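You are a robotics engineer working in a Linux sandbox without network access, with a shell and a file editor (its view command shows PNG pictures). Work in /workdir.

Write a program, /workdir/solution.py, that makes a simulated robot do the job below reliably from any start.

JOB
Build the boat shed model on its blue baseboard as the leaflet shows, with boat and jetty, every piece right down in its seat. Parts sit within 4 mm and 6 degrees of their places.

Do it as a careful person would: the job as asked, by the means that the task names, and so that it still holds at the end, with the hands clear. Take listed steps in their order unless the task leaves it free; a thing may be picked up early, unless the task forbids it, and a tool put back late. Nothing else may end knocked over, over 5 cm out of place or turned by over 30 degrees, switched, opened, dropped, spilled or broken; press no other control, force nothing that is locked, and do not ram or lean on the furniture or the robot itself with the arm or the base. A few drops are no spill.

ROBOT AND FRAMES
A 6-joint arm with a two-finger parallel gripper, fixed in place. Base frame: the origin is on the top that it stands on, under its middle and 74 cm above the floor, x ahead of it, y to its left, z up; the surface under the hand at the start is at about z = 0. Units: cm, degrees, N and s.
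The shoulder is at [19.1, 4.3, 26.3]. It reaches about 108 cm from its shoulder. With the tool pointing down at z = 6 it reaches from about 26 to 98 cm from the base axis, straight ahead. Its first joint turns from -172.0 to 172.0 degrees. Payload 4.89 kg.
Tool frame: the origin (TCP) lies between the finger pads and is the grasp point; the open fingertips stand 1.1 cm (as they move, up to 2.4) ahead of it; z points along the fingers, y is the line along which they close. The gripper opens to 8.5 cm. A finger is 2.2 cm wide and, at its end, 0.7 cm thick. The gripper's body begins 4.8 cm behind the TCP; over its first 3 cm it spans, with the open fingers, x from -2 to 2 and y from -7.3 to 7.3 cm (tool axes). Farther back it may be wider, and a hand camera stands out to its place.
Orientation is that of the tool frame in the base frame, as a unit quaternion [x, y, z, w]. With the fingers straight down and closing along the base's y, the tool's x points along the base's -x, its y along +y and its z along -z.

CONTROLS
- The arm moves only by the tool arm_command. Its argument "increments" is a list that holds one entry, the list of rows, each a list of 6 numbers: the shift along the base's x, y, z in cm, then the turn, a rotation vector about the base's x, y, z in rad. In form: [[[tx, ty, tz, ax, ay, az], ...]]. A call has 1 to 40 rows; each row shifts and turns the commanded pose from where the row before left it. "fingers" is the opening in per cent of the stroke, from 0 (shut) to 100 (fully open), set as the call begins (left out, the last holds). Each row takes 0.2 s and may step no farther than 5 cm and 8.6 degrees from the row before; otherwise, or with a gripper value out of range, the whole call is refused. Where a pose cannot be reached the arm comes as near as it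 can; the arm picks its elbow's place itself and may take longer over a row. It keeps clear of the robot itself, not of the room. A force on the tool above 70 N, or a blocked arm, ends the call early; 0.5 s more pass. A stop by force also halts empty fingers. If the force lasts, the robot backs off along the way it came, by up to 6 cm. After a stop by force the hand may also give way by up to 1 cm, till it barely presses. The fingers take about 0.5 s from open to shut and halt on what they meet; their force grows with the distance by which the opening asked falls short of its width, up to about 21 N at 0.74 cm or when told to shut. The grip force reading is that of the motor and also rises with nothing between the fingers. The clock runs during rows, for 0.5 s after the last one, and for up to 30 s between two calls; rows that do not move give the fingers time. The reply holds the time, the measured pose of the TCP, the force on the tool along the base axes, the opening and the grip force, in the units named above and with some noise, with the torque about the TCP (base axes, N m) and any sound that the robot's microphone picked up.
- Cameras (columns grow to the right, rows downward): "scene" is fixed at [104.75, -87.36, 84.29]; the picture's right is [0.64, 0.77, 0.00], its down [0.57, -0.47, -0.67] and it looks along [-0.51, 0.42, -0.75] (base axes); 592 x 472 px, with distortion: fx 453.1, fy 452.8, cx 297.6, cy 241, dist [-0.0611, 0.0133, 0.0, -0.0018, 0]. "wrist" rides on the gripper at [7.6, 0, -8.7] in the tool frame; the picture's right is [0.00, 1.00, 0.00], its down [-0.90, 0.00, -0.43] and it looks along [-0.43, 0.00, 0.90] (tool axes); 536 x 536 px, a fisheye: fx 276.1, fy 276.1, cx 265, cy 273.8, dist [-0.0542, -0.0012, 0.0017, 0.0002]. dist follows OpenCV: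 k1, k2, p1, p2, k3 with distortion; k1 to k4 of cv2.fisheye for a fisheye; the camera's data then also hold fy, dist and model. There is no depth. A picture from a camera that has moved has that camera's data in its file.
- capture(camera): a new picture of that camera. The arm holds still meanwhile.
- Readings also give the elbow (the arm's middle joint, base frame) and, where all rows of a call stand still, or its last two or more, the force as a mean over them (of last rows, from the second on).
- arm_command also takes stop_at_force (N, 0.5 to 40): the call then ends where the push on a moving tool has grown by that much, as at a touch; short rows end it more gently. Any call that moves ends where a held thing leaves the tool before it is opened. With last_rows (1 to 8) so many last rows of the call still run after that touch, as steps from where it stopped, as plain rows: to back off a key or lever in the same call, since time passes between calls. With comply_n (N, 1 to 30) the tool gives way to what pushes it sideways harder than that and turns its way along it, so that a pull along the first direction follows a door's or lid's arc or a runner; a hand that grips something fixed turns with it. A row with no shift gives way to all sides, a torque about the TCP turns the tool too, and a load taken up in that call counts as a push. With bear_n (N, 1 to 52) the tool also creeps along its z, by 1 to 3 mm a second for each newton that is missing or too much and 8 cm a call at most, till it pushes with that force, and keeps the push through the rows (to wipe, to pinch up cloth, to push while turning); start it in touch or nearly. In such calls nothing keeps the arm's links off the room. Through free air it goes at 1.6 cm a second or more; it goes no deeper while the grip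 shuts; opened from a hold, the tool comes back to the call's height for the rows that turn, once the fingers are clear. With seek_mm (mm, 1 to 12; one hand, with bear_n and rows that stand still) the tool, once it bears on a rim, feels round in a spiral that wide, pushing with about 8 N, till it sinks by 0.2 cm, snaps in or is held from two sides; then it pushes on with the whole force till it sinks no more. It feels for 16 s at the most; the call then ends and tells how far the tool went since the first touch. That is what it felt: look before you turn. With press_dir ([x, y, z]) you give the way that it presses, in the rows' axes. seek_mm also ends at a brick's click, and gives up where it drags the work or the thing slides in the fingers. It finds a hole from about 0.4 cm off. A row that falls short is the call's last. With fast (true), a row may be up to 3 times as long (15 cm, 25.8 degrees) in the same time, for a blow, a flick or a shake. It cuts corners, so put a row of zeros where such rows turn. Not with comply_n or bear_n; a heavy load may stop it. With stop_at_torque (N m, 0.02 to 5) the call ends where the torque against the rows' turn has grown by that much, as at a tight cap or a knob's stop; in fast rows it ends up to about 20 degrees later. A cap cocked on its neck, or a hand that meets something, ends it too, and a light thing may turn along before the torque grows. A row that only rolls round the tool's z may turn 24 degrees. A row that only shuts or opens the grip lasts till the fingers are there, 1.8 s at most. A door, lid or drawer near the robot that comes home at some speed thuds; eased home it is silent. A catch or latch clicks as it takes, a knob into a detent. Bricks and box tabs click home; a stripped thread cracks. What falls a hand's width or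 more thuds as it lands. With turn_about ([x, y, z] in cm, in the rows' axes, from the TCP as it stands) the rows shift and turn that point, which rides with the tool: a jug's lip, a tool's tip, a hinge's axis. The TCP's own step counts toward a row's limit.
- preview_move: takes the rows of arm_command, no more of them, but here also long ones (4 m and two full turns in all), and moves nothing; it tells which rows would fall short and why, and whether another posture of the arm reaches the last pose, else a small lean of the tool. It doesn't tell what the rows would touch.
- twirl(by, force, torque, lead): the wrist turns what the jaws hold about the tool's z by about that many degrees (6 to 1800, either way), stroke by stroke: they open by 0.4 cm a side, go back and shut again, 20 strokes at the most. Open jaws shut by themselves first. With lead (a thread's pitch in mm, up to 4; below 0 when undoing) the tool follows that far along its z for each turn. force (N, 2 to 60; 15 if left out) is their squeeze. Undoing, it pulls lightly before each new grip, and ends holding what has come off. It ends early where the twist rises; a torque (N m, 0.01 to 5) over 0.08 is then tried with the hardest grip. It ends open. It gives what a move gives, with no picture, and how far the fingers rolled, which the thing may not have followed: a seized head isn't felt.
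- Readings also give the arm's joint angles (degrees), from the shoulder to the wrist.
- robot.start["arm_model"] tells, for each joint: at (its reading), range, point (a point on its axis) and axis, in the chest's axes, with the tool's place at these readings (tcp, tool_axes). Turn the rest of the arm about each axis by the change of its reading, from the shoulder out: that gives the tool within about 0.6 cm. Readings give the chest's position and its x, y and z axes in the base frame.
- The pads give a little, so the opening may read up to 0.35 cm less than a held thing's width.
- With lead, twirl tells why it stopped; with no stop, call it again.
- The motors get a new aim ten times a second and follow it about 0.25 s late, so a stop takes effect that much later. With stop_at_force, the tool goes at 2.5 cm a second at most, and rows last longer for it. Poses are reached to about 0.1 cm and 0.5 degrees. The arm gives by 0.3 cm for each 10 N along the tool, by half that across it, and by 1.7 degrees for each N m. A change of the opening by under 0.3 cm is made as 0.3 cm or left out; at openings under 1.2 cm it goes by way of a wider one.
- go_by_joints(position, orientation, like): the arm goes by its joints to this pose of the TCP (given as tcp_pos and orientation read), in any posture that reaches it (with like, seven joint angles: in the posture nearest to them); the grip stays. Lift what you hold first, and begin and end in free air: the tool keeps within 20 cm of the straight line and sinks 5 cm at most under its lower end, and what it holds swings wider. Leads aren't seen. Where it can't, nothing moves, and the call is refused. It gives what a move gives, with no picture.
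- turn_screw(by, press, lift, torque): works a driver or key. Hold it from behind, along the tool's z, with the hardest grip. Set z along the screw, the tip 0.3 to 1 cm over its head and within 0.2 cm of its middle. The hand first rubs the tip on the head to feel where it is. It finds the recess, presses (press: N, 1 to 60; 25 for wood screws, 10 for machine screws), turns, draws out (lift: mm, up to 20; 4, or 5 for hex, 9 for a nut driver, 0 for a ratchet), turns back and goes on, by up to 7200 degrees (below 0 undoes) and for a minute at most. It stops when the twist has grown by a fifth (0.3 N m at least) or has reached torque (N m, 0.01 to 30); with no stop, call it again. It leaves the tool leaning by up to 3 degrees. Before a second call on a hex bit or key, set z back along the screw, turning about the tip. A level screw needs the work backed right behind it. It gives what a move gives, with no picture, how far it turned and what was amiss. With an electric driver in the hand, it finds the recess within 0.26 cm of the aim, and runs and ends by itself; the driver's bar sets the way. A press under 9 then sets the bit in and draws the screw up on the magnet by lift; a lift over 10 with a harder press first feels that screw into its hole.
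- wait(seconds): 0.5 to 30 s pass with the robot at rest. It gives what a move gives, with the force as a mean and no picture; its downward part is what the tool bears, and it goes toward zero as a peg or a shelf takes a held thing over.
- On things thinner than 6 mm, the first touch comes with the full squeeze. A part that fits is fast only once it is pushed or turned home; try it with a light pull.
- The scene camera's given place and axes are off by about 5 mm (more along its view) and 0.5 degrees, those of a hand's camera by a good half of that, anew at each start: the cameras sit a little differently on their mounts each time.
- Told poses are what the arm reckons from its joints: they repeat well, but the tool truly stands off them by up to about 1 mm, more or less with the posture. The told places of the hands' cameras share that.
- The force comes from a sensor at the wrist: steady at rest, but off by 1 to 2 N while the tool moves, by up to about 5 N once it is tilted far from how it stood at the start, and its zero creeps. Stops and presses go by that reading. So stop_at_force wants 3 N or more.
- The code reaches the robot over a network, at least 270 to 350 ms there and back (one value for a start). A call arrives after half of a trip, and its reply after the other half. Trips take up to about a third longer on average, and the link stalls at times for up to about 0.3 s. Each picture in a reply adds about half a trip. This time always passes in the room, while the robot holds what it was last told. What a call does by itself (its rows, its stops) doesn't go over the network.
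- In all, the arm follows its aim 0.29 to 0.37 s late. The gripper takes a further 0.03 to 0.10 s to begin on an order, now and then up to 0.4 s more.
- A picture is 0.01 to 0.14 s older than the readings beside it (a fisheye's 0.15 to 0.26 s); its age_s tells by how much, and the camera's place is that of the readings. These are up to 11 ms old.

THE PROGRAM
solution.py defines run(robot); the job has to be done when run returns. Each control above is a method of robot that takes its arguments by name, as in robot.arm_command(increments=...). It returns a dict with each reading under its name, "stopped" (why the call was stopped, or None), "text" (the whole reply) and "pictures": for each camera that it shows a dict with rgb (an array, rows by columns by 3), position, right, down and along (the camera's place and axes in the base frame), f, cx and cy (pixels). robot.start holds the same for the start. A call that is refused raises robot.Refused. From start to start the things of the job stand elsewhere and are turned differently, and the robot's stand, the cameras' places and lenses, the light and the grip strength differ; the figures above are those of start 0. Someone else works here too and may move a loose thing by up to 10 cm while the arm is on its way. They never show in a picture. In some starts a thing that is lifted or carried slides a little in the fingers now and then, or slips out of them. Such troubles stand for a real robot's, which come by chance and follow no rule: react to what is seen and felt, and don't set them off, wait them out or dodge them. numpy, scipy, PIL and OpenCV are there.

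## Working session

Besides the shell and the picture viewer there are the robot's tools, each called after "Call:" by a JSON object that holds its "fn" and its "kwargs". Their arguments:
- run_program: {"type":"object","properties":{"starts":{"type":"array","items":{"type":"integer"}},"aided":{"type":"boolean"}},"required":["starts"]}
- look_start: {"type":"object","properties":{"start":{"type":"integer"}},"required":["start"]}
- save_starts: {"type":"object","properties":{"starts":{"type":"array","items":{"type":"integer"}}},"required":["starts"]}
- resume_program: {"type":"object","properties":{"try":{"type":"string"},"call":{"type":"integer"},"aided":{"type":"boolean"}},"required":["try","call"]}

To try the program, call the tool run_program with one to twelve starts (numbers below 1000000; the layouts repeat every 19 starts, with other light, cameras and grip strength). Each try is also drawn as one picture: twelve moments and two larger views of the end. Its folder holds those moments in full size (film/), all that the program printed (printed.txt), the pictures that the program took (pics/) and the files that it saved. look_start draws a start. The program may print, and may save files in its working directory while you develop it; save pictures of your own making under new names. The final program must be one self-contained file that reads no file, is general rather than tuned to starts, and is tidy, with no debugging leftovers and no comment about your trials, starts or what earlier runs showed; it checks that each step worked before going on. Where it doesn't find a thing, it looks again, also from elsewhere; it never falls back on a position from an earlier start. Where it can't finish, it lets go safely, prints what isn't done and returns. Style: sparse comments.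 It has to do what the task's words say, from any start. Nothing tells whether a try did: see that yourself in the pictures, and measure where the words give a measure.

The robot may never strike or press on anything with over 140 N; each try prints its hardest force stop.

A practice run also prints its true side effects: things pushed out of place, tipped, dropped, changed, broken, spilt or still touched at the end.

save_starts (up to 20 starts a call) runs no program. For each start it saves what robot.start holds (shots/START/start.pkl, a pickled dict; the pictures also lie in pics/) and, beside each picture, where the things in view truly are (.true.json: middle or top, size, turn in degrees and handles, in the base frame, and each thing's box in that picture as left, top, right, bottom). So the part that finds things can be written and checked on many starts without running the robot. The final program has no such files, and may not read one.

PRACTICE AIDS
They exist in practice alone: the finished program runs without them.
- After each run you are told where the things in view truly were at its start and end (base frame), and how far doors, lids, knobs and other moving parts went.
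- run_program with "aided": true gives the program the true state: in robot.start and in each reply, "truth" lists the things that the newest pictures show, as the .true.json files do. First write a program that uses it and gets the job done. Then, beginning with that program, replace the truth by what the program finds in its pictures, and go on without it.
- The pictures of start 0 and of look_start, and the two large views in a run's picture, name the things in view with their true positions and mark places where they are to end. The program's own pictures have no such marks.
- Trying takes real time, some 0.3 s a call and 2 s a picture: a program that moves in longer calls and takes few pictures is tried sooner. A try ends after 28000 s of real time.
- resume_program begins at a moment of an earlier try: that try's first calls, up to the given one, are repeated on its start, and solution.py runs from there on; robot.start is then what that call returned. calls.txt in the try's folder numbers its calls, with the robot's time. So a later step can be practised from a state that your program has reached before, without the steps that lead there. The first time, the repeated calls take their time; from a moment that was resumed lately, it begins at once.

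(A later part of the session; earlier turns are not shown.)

```bash
cd /workdir; cat src/f_job.py
```

```text
# ---------------------------------------------------------------- the job

class Failed(Exception):
    pass


class NotFound(Exception):
    pass


Plan = collections.namedtuple("Plan", "cost turn grip gap direct")

# Rounds of viewpoints: distance from the first joint, angle from the baseboard's bearing, turn of the hand.
STATIONS = (((34, 22, 90), (36, -6, -50), (58, 18, 80), (78, 14, 60), (96, 14, 140), (96, -4, -140), (78, -6, -70)),
            ((88, 4, -110), (70, 4, 0), (46, 6, 130), (40, 28, 20), (58, 24, -60), (96, -12, 140), (96, 20, -140)),
            ((50, -25, -90), (75, -22, -120), (100, -18, 150), (100, 25, -150), (70, 30, 120)))
# The tries at a seat, in steps of a kind's two probes.
TRIES = np.array([(0, 0), (0, 0), (1, 0), (-1, 0), (0, 1), (0, -1), (2, 0), (-2, 0), (1, 1), (-1, -1), (1, -1), (-1, 1)])


class Part:
    def __init__(self, kind, pose):
        self.kind, self.pose = kind, pose
        self.step, self.seat = None, None

    @property
    def middle(self):
        return apply(self.pose, self.kind.shape.middle)

    @property
    def footing(self):
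        """A level frame at its middle, x along its longest level extent."""
        axes = self.pose[:2, :3] * self.kind.shape.size
        return at(*self.middle, heading(axes[:, np.linalg.norm(axes, axis=0).argmax()]))


def level(pose, z):
    return at(*pose[:2, 3], z, yaw_of(pose))


class Builder:
    def __init__(self, robot):
        self.arm = Arm(robot)
        self.home = self.arm.pose
        self.board, self.table = None, None
        self.parts, self.racks, self.missing = [], [], []
        self.furniture = [(STAND, np.eye(4))]
        self.held, self.hold, self.gripped, self.width, self.direct = None, None, None, 0.0, False
        self.board_in_doubt, self.model_in_doubt = False, False
        self.setbacks, self.rng = 0, np.random.default_rng(0)

    # -------- what is where

    def bodies(self, *without):
        for part in self.seated():
            part.pose = self.board @ part.seat
        if self.held:
            self.held.pose = self.arm.pose @ self.hold
        return [(p.kind.shape, p.pose) for p in self.parts if p not in without]

    def fixtures(self):
        return self.racks + ([] if self.board is None else [(BOARD, self.board)])

    def surroundings(self, part=None):
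        return self.bodies(part) + self.fixtures() + self.furniture

    def room(self, *without):
        return Room(self.arm, self.bodies(self.held, *without) + self.fixtures(), self.furniture)

    def seated(self):
        return [p for p in self.parts if p.seat is not None]

    def loose(self, kind):
        return [p for p in self.parts if p.kind is kind and p.seat is None]

    def wanted(self, kind):
        return sum(k is kind for k, _ in STEPS) - sum(p.kind is kind for p in self.parts)

    def steps_left(self):
        return [k for k in range(len(STEPS)) if not any(p.step == k for p in self.seated())]

    def built_height(self):
        return 3 + max([0.7] + [p.seat[2, 3] + p.kind.shape.hi[2] for p in self.seated()])

    def lose(self, part, why):
        self.bodies()
        self.parts.remove(part)
        self.missing.append(part)
        if part is self.held:
            self.held = None
        raise Failed(f"the {part.kind.name} {why}")

    # -------- getting about

    def check_grip(self):
        if self.held and self.arm.gap < self.width / 2:
            self.model_in_doubt = True
            self.lose(self.held, "slipped out of the fingers")

    def checked(self, stopped):
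        self.check_grip()
        if stopped:
            raise Failed("the hand was held up on its way")

    def travel(self, *goals, gap=None):
        """Goes to the first of the goals to which there is a clear way, and tells its number."""
        arm, room = self.arm, self.room()
        load = apply(self.hold, self.held.kind.shape.skin) if self.held else None
        for k, goal in enumerate(goals):
            for poses in itertools.islice(room.routes(goal, max(arm.gap, gap or 0), load), 5):
                if arm.allows(poses):
                    self.checked(arm.follow(poses, gap=gap))
                    return k
        raise Failed("there is no clear way for the hand")

    def vantage(self, pos, height, turn):
        """A pose over a place with the camera's side turned away from the robot's by turn; it leans to reach far."""
        out = self.arm.outward(pos)
        for lean in range(0, 31, 5):
            pose = leaning((pos[0], pos[1], height), out, lean, heading(out) + 180 + turn)
            if self.arm.posture(pose)[1] > 20:
                break
        return self.arm.drawn_in(pose, 20)

    def look_from(self, pos, height, turn):
        inward = unit(((self.home if self.board is None else self.board)[:3, 3] - pos) * (1, 1, 0))
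        self.travel(*[self.vantage(pos + inward * far, height + far / 3, turn) for far in (0, 6, 12, 18)],
                    gap=None if self.held else 8.5)
        return self.arm.look()

    def look_around(self, pos, height):
        """Views of a place from four sides."""
        out = self.arm.outward(pos)
        return [self.look_from(pos - apply(at(yaw=turn), out) * 7, height, turn) for turn in (135, 45, -45, -135)]

    def rise(self):
        """Straight up, till the hand and what it holds are above the model."""
        arm = self.arm
        lowest = arm.pose[2, 3] - 2.5
        if self.held:
            lowest = apply(arm.pose @ self.hold, self.held.kind.shape.corners)[:, 2].min()
        if lowest < self.built_height() + 1.5:
            arm.go(shifted(arm.pose, EZ * (self.built_height() + 2 - lowest)), 1.0)

    # -------- finding the baseboard

    def board_in(self, view, area):
        """The baseboard's pose, with whatever is built on it, as one view shows it."""
        fits = []
        for _, x, y, yaw in spot([view], BOARD_MARKS, area, 1, step=0.5):
            for turn, dx, dy in itertools.product((0, 180), (0, -2, 2), (0, -2, 2)):
                guess = at(x, y, 3, yaw + turn) @ at(dx, dy)
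                others = [(p.kind.shape, p.pose if p.seat is None else guess @ p.seat) for p in self.parts]
                if self.board is None or abs(wrap(yaw_of(guess) - yaw_of(self.board))) < 90:
                    fits.append(Fit([view], BOARD, guess, (2, 2, 0.5, 0.6, 0.6, 4), others, (1.6, 1.6, 0.3, 0, 0, 5)))
        best = max(fits, key=lambda f: f.score, default=None)
        if best: log('  board_in', best.pose, best.score, best.count)  #D
        if best and best.score > 0.7 and best.count > 200:
            return level(best.pose, 3)

    def find_board(self):
        arm = self.arm
        first = heading(arm.outward(arm.pose[:3, 3]))
        for turn in (0, 35, 70, -35):
            seen = spot([arm.look_scene()], BOARD_MARKS, around(arm.shoulder, 105), 1, step=0.5)
            places = [np.array([x, y, 0]) for merit, x, y, _ in seen if merit > 0.45]
            for place in places + [arm.shoulder + apply(at(yaw=first + turn), (55, 0, 0))]:
                board = self.board_in(self.look_from(place, 36, 0), around(arm.pose[:3, 3], 40))
                if board is not None:
                    return board
        raise Failed("the baseboard was not found")

    def regain_board(self):
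        for turn in (0, 90, -90, 150):
            view = self.look_from(self.board[:3, 3], 34, turn)
            board = self.board if self.check_board(view) else self.board_in(view, around(self.board[:3, 3], 16))
            if board is not None:
                self.board, self.board_in_doubt = board, False
                return
        raise Failed("the baseboard was not found again")

    def check_board(self, view):
        fit = Fit([view], BOARD, level(self.board, 3), (1, 1, 0.1, 0.15, 0.15, 2), self.bodies(), (0.8, 0.8, 0, 0, 0, 2))
        log('  board', inv(self.board) @ fit.pose, fit.score, fit.count, fit.support[[0, 1, 5]])  #D
        if fit.score > 0.55 and fit.support[:2].min() > 0.38:
            self.board = fit.pose
            return True

    def calibrate(self):
        arm = self.arm
        for _ in range(4):
            self.board, views = self.find_board(), []
            for turn, pitch in ((-125, 0), (-45, 22), (40, -12), (125, 10)):
                self.travel(self.vantage(self.board[:3, 3], 18, turn) @ turned(EY, pitch))
                views.append(arm.look())
            fits = [Fit([v], BOARD, self.board, (1, 1, 0.5, 0.6, 0.6, 2), span=(0.8, 0.8, 0.5, 0, 0, 1.5))
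                    for v in views]
            log('calib fits', np.array([f.score for f in fits]))  #D
            if min(f.score for f in fits) > 0.6:
                self.board, rms = calibrate(views, BOARD, self.board, arm.mount)
                log('calib', self.board, rms, offset(np.eye(4), arm.mount))  #D
                if rms < 0.35:
                    return
                arm.mount[:] = np.eye(4)
        raise Failed("the hand's camera could not be aligned on the baseboard")

    # -------- finding parts

    def credit(self, views, kind, fit, others):
        """How far the edges and the colour bear out a fit; above 1 it is trusted."""
        seen, right = np.sum([v.share(kind.colour, apply(fit.pose, kind.inside), others) for v in views], 0)
        tint = right / max(seen, 3)
        credit = min(fit.score / 0.6, fit.support[:2].min() / 0.42, tint / 0.45, fit.count / 40)
        if credit > 0.75: log('  cand', kind.name, fit.pose, fit.score, fit.count, fit.support[:2], tint, credit)  #D
        return credit

    def taken(self, kind, pose):
        pts = apply(pose, kind.inside)
        return any((shape.depth(apply(inv(where), pts)) > -0.15).mean() > 0.25
                   for shape, where in self.bodies() + [(BOARD, self.board)])

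    def rest_of(self, views):
        return [view.without(self.bodies()) for view in views]

    def upright_fits(self, views, kind, area):
        """Fits at the places where the colour suggests a part that stands as it was stored."""
        marks = [(kind.colour, kind.inside + EZ * kind.foot)] + (BOAT_MARKS if kind is rowing_boat else [])
        turns, play = ((0, 30, 60), 15) if kind is post else ((0,), 5)
        others, fits = self.surroundings(), []
        for _, x, y, yaw in spot(self.rest_of(views), marks, area, self.wanted(kind) + 4, max(180, kind.period)):
            poses = [at(x, y, kind.foot, yaw + turn) for turn in turns]
            fits += [Fit(views, kind.shape, pose, (1, 1, 0.08, 0.2, 0.2, 10), others, (0.8, 0.8, 0, 0, 0, play))
                     for pose in poses if not self.taken(kind, pose)]
        return fits

    def slanted_fits(self, views, kind, area):
        """Fits for a part that may lie in any way on the table or on other things."""
        shape, others, room = kind.shape, self.surroundings(), self.room()
        levers = np.linalg.norm(np.cross((shape.corners - shape.middle)[:, None], np.eye(3)), axis=2).max(0)
        span = np.r_[0.6, 0.6, 0.6, np.minimum(18, np.degrees(0.7 / levers))]

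        def fitted(pose, span):
            return Fit(views, shape, pose, span * 2, others, span, pose @ at(*shape.middle))

        def rests(pose, within):
            pts = apply(pose, shape.skin)
            return pts[:, 2].min() > -within and (pts[:, 2] - room.height(pts, 0.4)).min() < within

        def balanced(pose):
            pts = apply(pose, shape.skin)
            feet = np.float32(pts[pts[:, 2] - room.height(pts, 0.6) < 1.6, :2])
            return cv2.pointPolygonTest(cv2.convexHull(feet), apply(pose, shape.middle)[:2], True) > -1

        def settled(pose):
            turn = swing(pose[:3, :3] @ kind.stance(pose[2, :3])[1][2, :3], EZ)
            pose = about(apply(pose, shape.middle), turn) @ pose
            pts = apply(pose, shape.skin)
            return shifted(pose, EZ * (room.height(pts) - pts[:, 2]).max())

        poses = tumble(self.rest_of(views), kind.colour, kind.core, [stance[:3, :3] for _, stance in kind.stances],
                       area, self.built_height() + 10, max(0.3, (area[1] - area[0]).max() / 250))
        poses = [pose @ turn for pose in itertools.islice((p for p in poses if rests(p, 2.2)), 5) for turn in kind.lookalikes]
        fits = sorted((fitted(p, span) for p in poses if not self.taken(kind, p)), key=lambda f: -f.evidence)
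        fits = [fitted(pose, span / 2) for f in fits[:6] for pose in (f.pose, settled(f.pose))]
        for fit in fits:
            if kind is beam and fit.pose[2, 2] < 0 or kind is roof_purlin and fit.pose[2, 2] < -0.9:
                fit.pose = fit.pose @ kind.flip
        return [f for f in fits if rests(f.pose, 1.6) and apply(f.pose, shape.corners)[:, 2].min() > -0.4
                and (f.score > 0.72 or balanced(f.pose))]

    def adopt(self, views, kind, fits):
        """Adds the parts that the best fits show, as far as any of the kind are wanted. Tells whether it added any."""
        known = len(self.parts)
        for fit in sorted(fits, key=lambda f: -f.evidence):
            if (self.wanted(kind) and fit.count > 150 and not self.taken(kind, fit.pose)
                    and self.credit(views, kind, fit, self.surroundings()) > 1):
                self.parts.append(Part(kind, fit.pose))
                if kind.rack and tilt_of(fit.pose) < 2 and abs(fit.pose[2, 3] - kind.foot) < 0.2:
                    self.racks.append((kind.rack, fit.pose))
                log('found', kind.name, fit.pose, fit.score)  #D
        return len(self.parts) > known

    def gather(self, views, area, fallen):
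        """Adds the wanted parts that the views show. Tells whether all parts are known now."""
        for kind in KINDS:
            while self.wanted(kind):
                fits = self.upright_fits(views, kind, area) + (self.slanted_fits(views, kind, area) if fallen else [])
                if not self.adopt(views, kind, fits):
                    break
        return not any(map(self.wanted, KINDS))

    def find_leaflet(self, views, area):
        fits = [Fit(views, LEAFLET, at(x, y, 0, yaw), (3, 3, 0.1, 0.2, 0.2, 5), span=(2, 3, 0, 0, 0, 5))
                for _, x, y, yaw in spot(views, LEAFLET_MARKS, area, 3, 360, 1.0)]
        best = max(fits, key=lambda f: f.evidence, default=None)
        if best: log('leaflet', best.pose, best.score, best.count)  #D
        if best and best.score > 0.6:
            self.furniture.append((LEAFLET, best.pose))

    def survey(self, fallen):
        """Looks over the table till every part is known."""
        arm, area = self.arm, around(self.board[:3, 3], 62)
        bearing = heading(arm.outward(self.board[:3, 3]))
        for stations in STATIONS:
            views = [self.look_from(arm.shoulder + apply(at(yaw=bearing + aside), (radius, 0, 0)), 28, turn)
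                     for radius, aside, turn in stations]
            if not self.table:
                self.table = Table(views, area, arm.shoulder)
                self.furniture.append((PARTITION, self.table.back))
            if not any(shape is LEAFLET for shape, _ in self.furniture):
< truncated lines 313-467 >
...)  #D
        if fit.score > 0.5:
            self.hold = self.gripped = inv(self.arm.pose) @ fit.pose

    def check_hold(self, view):
        """Follows the part as it slides down or swings between the pads."""
        part, pads, pose = self.held, self.pads(), self.arm.pose @ self.gripped
        others = self.surroundings(part)
        steady, swung = (Fit([view], part.kind.shape, pose, (0.05, 0.08, 0.5, 0.15, pitch, 0.15), others,
                             (0, 0.15, 1.0, 0, span, 0), pads) for pitch, span in ((0.35, 0), (4, 10)))
        for f in steady, swung: log('  hold', offset(pads, f.pose @ inv(pose) @ pads) * (1, 1, 1, 57, 57, 57), f.score, f.count, f.support[[0, 2, 4]])  #D
        in_sight = not view.hidden(apply(pose, part.kind.keys), others, 0).all()
        fit = swung if in_sight and swung.score > steady.score and swung.support[4] > steady.support[4] + 0.2 else steady
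        if fit.score > 0.5:
            self.hold = inv(self.arm.pose) @ fit.pose
            if fit is swung or apart(fit.pose, pose)[0] > 0.3:
                self.gripped = self.hold
                log('SLID')  #D

    def release(self):
        arm, part = self.arm, self.held
        self.bodies()
        arm.grip(self.width + 0.9)
        self.held = None
        arm.slide((self.clear_of(part, arm.aim) - arm.aim)[:3, 3], 0.6, rest=2)

    def places(self):
        """Poses on the bare table in which the hand can leave its part, the best for a new grip first."""
        part, room = self.held, self.room()
        kind, found = part.kind, []
        seat = next(STEPS[k][1] for k in self.steps_left() if STEPS[k][0] is kind)
        for (rank, stance), (x, y) in itertools.product(kind.stances, self.table.spots):
            if len(found) > 15 or found and found[0][1] < rank:
                break
            for yaw in range(0, 360, 30):
                pose = at(x, y, 0, yaw) @ stance
                outline, tool = apply(pose, kind.shape.skin), shifted(pose @ inv(self.hold), EZ * 0.5)
                if (self.table.bare(outline).all() and not room.height(outline, 4).any()
                        and self.opening(room, tool, self.width)):
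                    onward = next(self.plans(Part(kind, pose), seat), None)
                    found.append(((onward.cost if onward else 99) + abs(self.arm.posture(tool)[2]) / 200, rank, pose))
        log('places', [(round(c, 1), r) for c, r, _ in found])  #D
        return [pose for _, _, pose in sorted(found, key=lambda f: f[0])]

    def set_down(self, places=None):
        """Leaves the held part on the table, as near to upright as the grip allows."""
        arm, part = self.arm, self.held
        places = places or self.places()
        place = places[self.travel(*[shifted(p @ inv(self.hold), EZ * 3) for p in places[:8]])]
        self.measure_hold([self.hold])
        self.checked(arm.go(shifted(place @ inv(self.hold), EZ * 1.0), 0.5, stop_at_force=5))
        touched = arm.slide(-EZ * 2.2, 0.07, stop_at_force=4)
        self.check_grip()
        log('staged', inv(place) @ arm.pose @ self.hold, place, touched, arm.force)  #D
        if not touched:
            self.table.spots = [s for s in self.table.spots if np.linalg.norm(s - place[:2, 3]) > 3]
            raise Failed(f"there is no firm place to set the {part.kind.name} down")
        self.release()
        part.pose = place

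    # -------- fetching a part that no grip reaches

    def stroke(self, part, bar, hold):
        """The cost and the hand's poses of the best push toward the middle of the arm's reach with a held bar's side."""
        arm, shape, middle = self.arm, bar.kind.shape, part.middle * (1, 1, 0)
        full, rest = self.room(bar), self.room(bar, part)
        outline, load, found = apply(part.pose, part.kind.shape.skin) * (1, 1, 0), apply(hold, shape.skin), []
        bearing = heading(arm.outward(middle)) + 180 * (np.linalg.norm(middle - arm.shoulder) < 60)
        for side, angle, overlap, roll in itertools.product((1, -1), range(20, 70, 8), (6, 4.5, 3), (0, 15, 30)):
            slant = at(yaw=bearing + side * angle)
            corner = outline[(side * outline @ slant[:3, 1]).argmin()]
            tip = at(*corner) @ slant @ at(overlap, -2.0 * side) @ turned(EY, roll / 6) @ turned(EX, -side * roll)
            first = tip @ at(-shape.hi[0]) @ inv(hold)
            first = shifted(first, EZ * (0.5 - apply(first, load)[:, 2].min()))
            if too_flat(first) or not (arm.reaches(first, 14) and full.admits(first, shape.size[1], 0.6, load, above=0.2)):
                continue
            way, poses = apply(at(yaw=bearing + side * (angle + 110)), EX), []
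            for pull in range(11):
                tool, pushed = shifted(first, way * pull), outline + way * max(0, pull - 2)
                if not (arm.reaches(tool) and rest.admits(tool, shape.size[1], 0.4, load, above=0.2)
                        and self.table.holds(pushed)):
                    break
                poses.append(tool)
            if len(poses) > 4:
                bare = self.table.bare(np.vstack([apply(tool, load[::20]) for tool in poses] + [pushed]))
                gain = (len(poses) - 3) * np.sin(np.radians(angle + 10))
                found.append((roll / 20 - gain - overlap / 3 - 5 * bare.mean(), poses))
        return min(found, key=lambda stroke: stroke[0], default=(0, None))

    def rake_for(self, part):
        """A beam or purlin that lies on the table, a plan for taking it by one end, and the stroke to make with it."""
        for bar in self.loose(beam) + self.loose(roof_purlin):
            if bar is not part and tilt_of(bar.pose) < 2 and bar.pose[2, 3] < 0.5:
                strokes = {}
                for grip in end_grips(bar.kind.shape):
                    grip.cost, strokes[grip] = self.stroke(part, bar, inv(grip.tool))
                grips = sorted(filter(strokes.get, strokes), key=lambda g: g.cost)
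                plan = self.first_allowed(bar, self.ranked(bar, None, grips, bar.kind.turns))
                if plan:
                    return bar, plan, strokes[plan.grip]
        self.lose(part, "lies where the hand cannot take it")

    def rake(self, part):
        arm = self.arm
        self.refit(part, self.look_from(part.middle, max(16, self.built_height() + 4), 150))
        bar, plan, (first, *rest) = self.rake_for(part)
        self.pick(bar, plan)
        home = level(arm.pose @ self.hold, 0)
        log('rake', first @ self.hold, rest[-1] @ self.hold, len(rest))  #D
        self.travel(arm.drawn_in(shifted(first, EZ * 5)))
        if not arm.go(first, 0.4, stop_at_force=5):
            arm.follow(rest, stop_at_force=6)
            push = (arm.pose - first)[:3, 3] * (1, 1, 0)
            arm.slide(-unit(push) * min(3.5, np.linalg.norm(push)), 0.7)
            part.pose = shifted(part.pose, push / 2)
        self.rise()
        self.set_down([home])
        self.lose(part, "had to be pushed nearer")

    # -------- seating

    def over(self, seat, height):
        return self.board @ at(z=height) @ seat @ inv(self.hold)

    def left(self, seat, hold):
        """How far the held part's key points are above their places in the seat."""
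        keys = self.held.kind.keys
        log('   left', (apply(inv(self.board) @ self.arm.pose @ hold, keys) - apply(seat, keys)).ravel(), self.arm.force)  #D
        return (apply(inv(self.board) @ self.arm.pose @ hold, keys) - apply(seat, keys))[:, 2]

    def observe(self):
        self.check_grip()
        view = self.arm.look()
        self.check_hold(view)
        if not self.check_board(view):
            self.board_in_doubt = True
            raise Failed("the baseboard is not where it was")
        return view

    def notch_shift(self, view, seat):
        """Where to aim a purlin: at the notches as the trusses stand, and a little up the roof, which guides it in."""
        notch, shifts = seat[:3, 3] + EZ, []
        for part in [p for p in self.seated() if p.kind is roof_truss]:
            fit = Fit([view], TRUSS, self.board @ part.seat, (0.1, 0.1, 0.01, 0.5, 0.01, 0.6), self.surroundings(part))
            point = np.r_[part.seat[0, 3], notch[1:]]
            if fit.count > 60 and fit.score > 0.6:
                shifts.append(apply(inv(self.board) @ fit.pose @ inv(part.seat), point) - point)
        log('   notches', *shifts)  #D
        return np.mean(shifts or [np.zeros(3)], 0)[:2] + (0, 0.12 * np.sign(RIDGE - notch[1]))

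    def lower(self, seat, short, aside):
        """One try at putting the held part home from above the model; tells whether it went in."""
        arm, kind, high = self.arm, self.held.kind, self.arm.aim[2, 3]
        self.observe()
        self.checked(arm.go(raised(self.over(seat, 0), high)))
        self.checked(arm.go(self.over(seat, kind.entry + 0.5), 0.4, stop_at_force=5))
        view = self.observe()
        aim = (at(*self.notch_shift(view, seat)) @ seat if kind is roof_purlin else seat) @ at(*aside)
        arm.trim(self.over(aim, kind.entry + 0.25), apply(self.hold, kind.keys), 0.05)
        arm.slide(-EZ * (self.left(seat, self.hold).mean() - (short or -0.8)), 0.06, stop_at_force=6)
        left = self.left(seat, self.hold).mean()
        if short + 0.15 < left < kind.entry - 0.3:
            arm.slide(-EZ * (left - (short or -0.8)), 0.06, stop_at_force=9)
        felt = self.left(seat, self.hold)
        self.observe()
        left = self.left(seat, self.hold)
        if max(felt.max(), left.max()) < short + 0.25 or self.left(seat, self.gripped).max() < short + 0.2:
            return True
        log('NOT IN')  #D
        self.checked(arm.slide(EZ * (high - arm.aim[2, 3]), 0.4))

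    def insert(self, step):
        arm, part = self.arm, self.held
        kind, seat = STEPS[step]
        targets = list(self.targets(self.room(), kind, self.hold, self.width, seat))
        if not targets:
            return self.set_down()
        seat, short = min(targets, key=lambda t: t[1] + abs(arm.posture(self.over(t[0], 0))[2]) / 2000)
        log('insert', step, short)  #D
        self.travel(self.over(seat, max(self.built_height() - 3 - seat[2, 3], kind.entry) + 1.8))
        for aside in TRIES @ kind.probes:
            if self.lower(seat, short, aside):
                break
        else:
            self.model_in_doubt = True
            raise Failed(f"the {kind.name} would not go into its seat")
        self.release()
        part.step, part.seat = step, seat
        view = arm.look()
        seen = self.check_board(view) and self.sits(part, [view], (0.05, 0.05, 0.5, 0.3, 1, 0.5))
        # A purlin can hang on a notch at the end that this view does not show.
        self.model_in_doubt = not seen or kind is roof_purlin

    def sits(self, part, views, sigma):
        """Whether the views show the part right down in its seat, as far as they show it."""
        seat, shape, others = self.board @ part.seat, part.kind.shape, self.surroundings(part)
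        fit = max(Fit(views, shape, seat, (0.08, 0.08, 0.04, 0.4, 0.3, 0.5), others),
                  Fit(views, shape, seat, sigma, others, np.multiply(sigma, 1.6)), key=lambda f: f.evidence)
        off = np.linalg.norm(apply(fit.pose, part.kind.keys) - apply(seat, part.kind.keys), axis=1).max()
        log('  sits', part.kind.name, inv(seat) @ fit.pose, fit.score, fit.count, off)  #D
        return fit.count < 40 or fit.score > 0.45 and off < 0.35

    def covered(self, part):
        pts = apply(part.pose, part.kind.core)
        return (self.room(part).height(pts) > pts[:, 2].max() + 0.6).mean() > 0.15

    def inspect(self):
        """Checks, from four sides, the seated parts that are not built over."""
        views = self.look_around(self.board[:3, 3], self.built_height() + 9)
        if not any([self.check_board(view) for view in views]):
            self.board_in_doubt = True
            raise Failed("the baseboard is not where it was")
        for part in sorted(self.seated(), key=lambda p: -p.step):
            if not self.covered(part) and not self.sits(part, views, (0.3, 0.3, 0.5, 1.5, 1.5, 1.5)):
                self.lose(part, "is not down in its seat")
        self.model_in_doubt = False

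    def advance(self):
        """Does the next thing that the job needs."""
        self.check_grip()
        if self.board_in_doubt:
            return self.regain_board()
        if self.held and self.model_in_doubt:
            return self.set_down()
        if self.missing:
            return self.regain(self.missing[-1])
        if self.model_in_doubt:
            return self.inspect()
        step = self.steps_left()[0]
        kind, seat = STEPS[step]
        if self.held:
            return self.insert(step) if self.direct else self.set_down()
        if not self.loose(kind):
            self.survey(fallen=True)
        if not self.loose(kind):
            raise NotFound(f"no {kind.name} was found")
        parts = sorted(self.loose(kind), key=lambda p: (tilt_of(p.pose) < 2, np.linalg.norm(p.middle - self.board[:3, 3])))
        for part in parts:
            plan = self.first_allowed(part, self.plans(part, seat))
            if plan:
                return self.pick(part, plan)
        self.rake(parts[0])

    def build(self):
        self.calibrate()
        self.survey(fallen=False)
        fewest, moves = len(STEPS), 0
        while self.steps_left() or self.model_in_doubt:
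            moves += 1
            if moves > 30:
                raise Failed("the work does not get on")
            try:
                self.advance()
            except Failed as failure:
                log('TROUBLE', failure)  #D
                self.setbacks += 1
                if self.setbacks > 10:
                    raise
                self.rise()
            if len(self.steps_left()) < fewest:
                fewest, moves, self.setbacks = len(self.steps_left()), 0, 0

    def withdraw(self):
        """Puts down whatever the hand still holds and leaves the work clear."""
        arm = self.arm
        arm.aim = arm.pose
        self.rise()
        with contextlib.suppress(Failed):
            if self.held:
                self.set_down()
        if self.held:
            arm.slide(-EZ * (arm.pose[2, 3] - 2), 0.3, stop_at_force=3)
            self.release()
        self.rise()
        with contextlib.suppress(Failed):
            self.travel(self.home, self.vantage(arm.pose[:3, 3], 40, 0), gap=8.5)


def run(robot):
    builder = Builder(robot)
    try:
        builder.build()
    except (Failed, NotFound, robot.Refused) as failure:
        print(f"Stopped: {failure}.")
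    builder.withdraw()
    left = collections.Counter(STEPS[k][0].name for k in builder.steps_left())
    if left:
        print("Not in place:", ", ".join(f"{name} ({n})" for name, n in left.items()))
    elif builder.model_in_doubt:
        print("All parts are placed, but the finished model could not be checked.")
    else:
        print("The boat shed is built.")
```

```bash
cd /workdir; sed -n 300,475p src/f_job.py
```

```text
            self.furniture.append((LEAFLET, best.pose))

    def survey(self, fallen):
        """Looks over the table till every part is known."""
        arm, area = self.arm, around(self.board[:3, 3], 62)
        bearing = heading(arm.outward(self.board[:3, 3]))
        for stations in STATIONS:
            views = [self.look_from(arm.shoulder + apply(at(yaw=bearing + aside), (radius, 0, 0)), 28, turn)
                     for radius, aside, turn in stations]
            if not self.table:
                self.table = Table(views, area, arm.shoulder)
                self.furniture.append((PARTITION, self.table.back))
            if not any(shape is LEAFLET for shape, _ in self.furniture):
                self.find_leaflet(views, area)
            if self.gather(views, area, fallen):
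                return

    def forget_moved(self, views, place):
        """Forgets the loose parts near a place that the views no longer show."""
        for part in [p for p in self.parts if p.seat is None and np.linalg.norm((p.middle - place)[:2]) < 15]:
            others = self.surroundings(part)
            fit = Fit(views, part.kind.shape, part.pose, (0.2, 0.2, 0.05, 0.3, 0.3, 2), others, pivot=part.footing)
            if fit.count > 150 and self.credit(views, part.kind, fit, others) < 0.7:
                log('forgot', part.kind.name, part.pose, fit.score)  #D
                self.parts.remove(part)

    def regain(self, part):
        """Looks for a part round the place where it was last, then everywhere."""
        for height in (24, 30):
            views = self.look_around(part.middle, height)
            self.forget_moved(views, part.middle)
            if self.gather(views, around(part.middle, 22), fallen=True):
                break
        else:
            self.survey(fallen=True)
        self.missing.clear()

    def refit(self, part, view):
        kind, others = part.kind, self.surroundings(part)
        lean = 0.15 if tilt_of(part.pose) < 1.5 else 0.5
        fit = Fit([view], kind.shape, part.pose, (1, 1, 0.05, lean, lean, 6), others, (1, 1, 0, 0, 0, 5), part.footing)
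        log('refit', kind.name, inv(part.pose) @ fit.pose, fit.score, fit.count, fit.support)  #D
        if self.credit([view], kind, fit, others) < 0.88:
            self.lose(part, "is not where it was")
        part.pose = fit.pose
        if kind is roof_purlin and abs(fit.pose[2, 2]) > 0.9 and self.notches_up(part, view) == (fit.pose[2, 2] > 0):
            part.pose = fit.pose @ kind.flip
            raise Failed("the purlin lies the other way up")

    def notches_up(self, part, view):
        """Whether a purlin's upper face changes its brightness sharply where the notches are, and not between them."""
        patch = np.insert(grid_over(((-1.1, -0.3), (1.1, 0.3)), 0.05), 2, PURLIN.hi[2] * (part.pose[2, 2] > 0), axis=2)

        def sharpness(places):
            uvs = [view.project(apply(part.pose, patch + EX * x)) for x in places]
            return np.median([np.abs(np.gradient(view.sample(uv, view.tint)[..., 2].mean(0))).max()
                              for uv in uvs if view.sample(uv, view.clear).min() > 0.9] or [0])

        log('  notches up', sharpness((-10, 0, 10)) / sharpness((-7, -5, -3, 3, 5, 7)))  #D
        return sharpness((-10, 0, 10)) > 2.2 * sharpness((-7, -5, -3, 3, 5, 7))

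    # -------- picking

    def opening(self, room, tool, width):
        """The widest opening with which the hand can come down to this grip, or None."""
        way = tool, backed(tool, 2), backed(tool, 4)
        if not too_flat(tool) and all(map(self.arm.reaches, way)) and room.admits(tool, width, 0.2):
            gaps = (min(8.5, width + extra) for extra in (2.2, 1.3, 0.7))
            return next((gap for gap in gaps if all(room.admits(p, gap, 0.2) for p in way)), None)

    def targets(self, room, kind, hold, width, seat):
        """The seat's equivalent turns that the hand can serve, each with how far above the seat it has to let go."""
        for turn in kind.turns:
            tool = self.board @ seat @ turn @ inv(hold)
            if self.arm.reaches(tool, 20):
                for short in np.arange(0, 1.05 if kind is post else 0.05, 0.1):
                    if room.admits(shifted(tool, EZ * short), width + 0.6, 0.2, above=0.1):
                        yield seat @ turn, short
                        break

    def ranked(self, part, seat, grips, turns):
        """The grips that the hand can reach, best first. After setbacks the order is shuffled somewhat."""
        room, found = self.room(part), []
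        for grip in grips + [None]:
            found.sort(key=lambda plan: plan.cost)
            while found and (grip is None or found[0].cost < grip.cost):
                yield found.pop(0)
            for turn in turns if grip else ():
                tool = part.pose @ turn @ grip.tool
                gap = self.opening(room, tool, grip.width)
                if gap:
                    direct = grip.firm and any(self.targets(room, part.kind, inv(grip.tool), grip.width, seat))
                    cost = grip.cost + abs(self.arm.posture(tool)[2]) / 900 + 0.3 * (gap < grip.width + 1)
                    cost += 3 * (not direct) + self.rng.uniform(0, 0.4) * max(0, self.setbacks - 1)
                    found.append(Plan(cost, turn, grip, gap, direct))

    def plans(self, part, seat):
        kind = part.kind
        yield from self.ranked(part, seat, kind.grips, kind.turns[:max(1, len(kind.turns) // 2)])
        yield from self.ranked(part, seat, kind.odd_grips(tuple(part.pose[2, :3].round(2))), kind.turns[:1])

    def first_allowed(self, part, plans):
        arm = self.arm
        for plan in itertools.islice(plans, 24):
            tool = part.pose @ plan.turn @ plan.grip.tool
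            above = arm.drawn_in(shifted(tool, EZ * 12 + arm.outward(tool[:3, 3]) * 8))
            if arm.allows(arm.path(arm.pose, above, 20, 45) + [backed(tool, 4), backed(tool, -0.2)]):
                return plan

    def clear_of(self, part, tool):
        """The tool drawn back along its axis till the fingers are off the part."""
        while part.kind.shape.depth(apply(inv(part.pose) @ tool, hand_skin(0.0))).max() > -1.3:
            tool = backed(tool, 0.3)
        return tool

    def hovers(self, part, tool, gap, lowest):
        """Poses over a grip from which the camera sees the part."""
        room, near, out = self.room(), self.clear_of(part, tool), self.arm.outward(tool[:3, 3])
        for rise in np.arange(max(0.3, lowest - near[2, 3]), 30):
            pose = self.arm.drawn_in(shifted(near, EZ * rise))
            if room.admits(pose, gap, 0.8):
                break
        return [pose] + [self.arm.drawn_in(shifted(pose, out * far)) for far in (3, 6)]

    def pick(self, part, plan):
        arm, (_, turn, grip, gap, self.direct) = self.arm, plan
        log('plan', part.kind.name, grip.desc, gap, self.direct)  #D
        for lowest in (self.built_height() + 4, 0):
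            goals = self.hovers(part, part.pose @ turn @ grip.tool, max(gap, 6.0), lowest)
            if lowest or apart(goals[0], arm.pose)[0] > 3:
                self.travel(*goals, gap=max(gap, 6.0))
                self.refit(part, arm.look())
        tool = part.pose @ turn @ grip.tool
        near = self.clear_of(part, tool)
        self.checked(arm.go(arm.drawn_in(raised(near, max(near[2, 3], arm.pose[2, 3]))), gap=gap, rest=3))
        if arm.follow(arm.path(arm.pose, near, 0.5) + arm.path(near, tool, 0.5), stop_at_force=6):
            arm.go(near, 0.5)
            self.lose(part, "could not be reached without touching something")
        hold = inv(arm.pose) @ part.pose @ turn
        arm.grip(0)
        log('gripped', arm.gap, arm.force, inv(grip.tool) @ inv(hold))  #D
        if abs(arm.gap - grip.width) > 0.4:
            arm.grip(gap)
            arm.go(near, 0.5)
            self.lose(part, "was missed by the fingers")
        across = hold[:3, :3] @ grip.axis
        turn = swing(across, EY * np.sign(across[1]))
        squared = about(EZ * (tip_ahead(grip.width) - 1), turn) @ hold
        self.held, self.width, tilt = part, arm.gap, tilt_of(part.pose)
        self.hold = self.gripped = shifted(squared, -EY * apply(squared, grip.centre)[1])
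        self.checked(arm.go(arm.drawn_in(shifted(arm.aim, (part.pose[:3, 2] if tilt < 20 else EZ) * 3.0)), 0.5))
        if tilt > 2 or apart(turn, np.eye(4))[1] > 3:
            self.measure_hold([self.hold, hold])

    # -------- carrying and setting down

    def pads(self):
        """The place between the pads, with y across them and z as near to straight down as that allows."""
        tool = self.arm.pose @ at(z=tip_ahead(self.width) - 1)
        return tool @ turned(EY, np.degrees(np.arctan2(-tool[2, 0], -tool[2, 2])))

    def measure_hold(self, guesses):
        """Finds how the part sits in the fingers when it may have shifted or turned in any way."""
        part, view, pads = self.held, self.arm.look(), self.pads()
        fits = [Fit([view], part.kind.shape, self.arm.pose @ guess, (0.3, 0.2, 0.4, 3, 4, 3), self.surroundings(part),
                    (0.5, 0.4, 0.8, 6, 8, 4), pads) for guess in guesses]
        fit = max(fits, key=lambda f: f.score)
        for f in fits: log('  measured', offset(pads, f.pose @ inv(part.pose) @ pads) * (1, 1, 1, 57, 57, 57), f.score, f.count)  #D
        if fit.score > 0.5:
            self.hold = self.gripped = inv(self.arm.pose) @ fit.pose

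    def check_hold(self, view):
        """Follows the part as it slides down or swings between the pads."""
        part, pads, pose = self.held, self.pads(), self.arm.pose @ self.gripped
        others = self.surroundings(part)
        steady, swung = (Fit([view], part.kind.shape, pose, (0.05, 0.08, 0.5, 0.15, pitch, 0.15), others,
```

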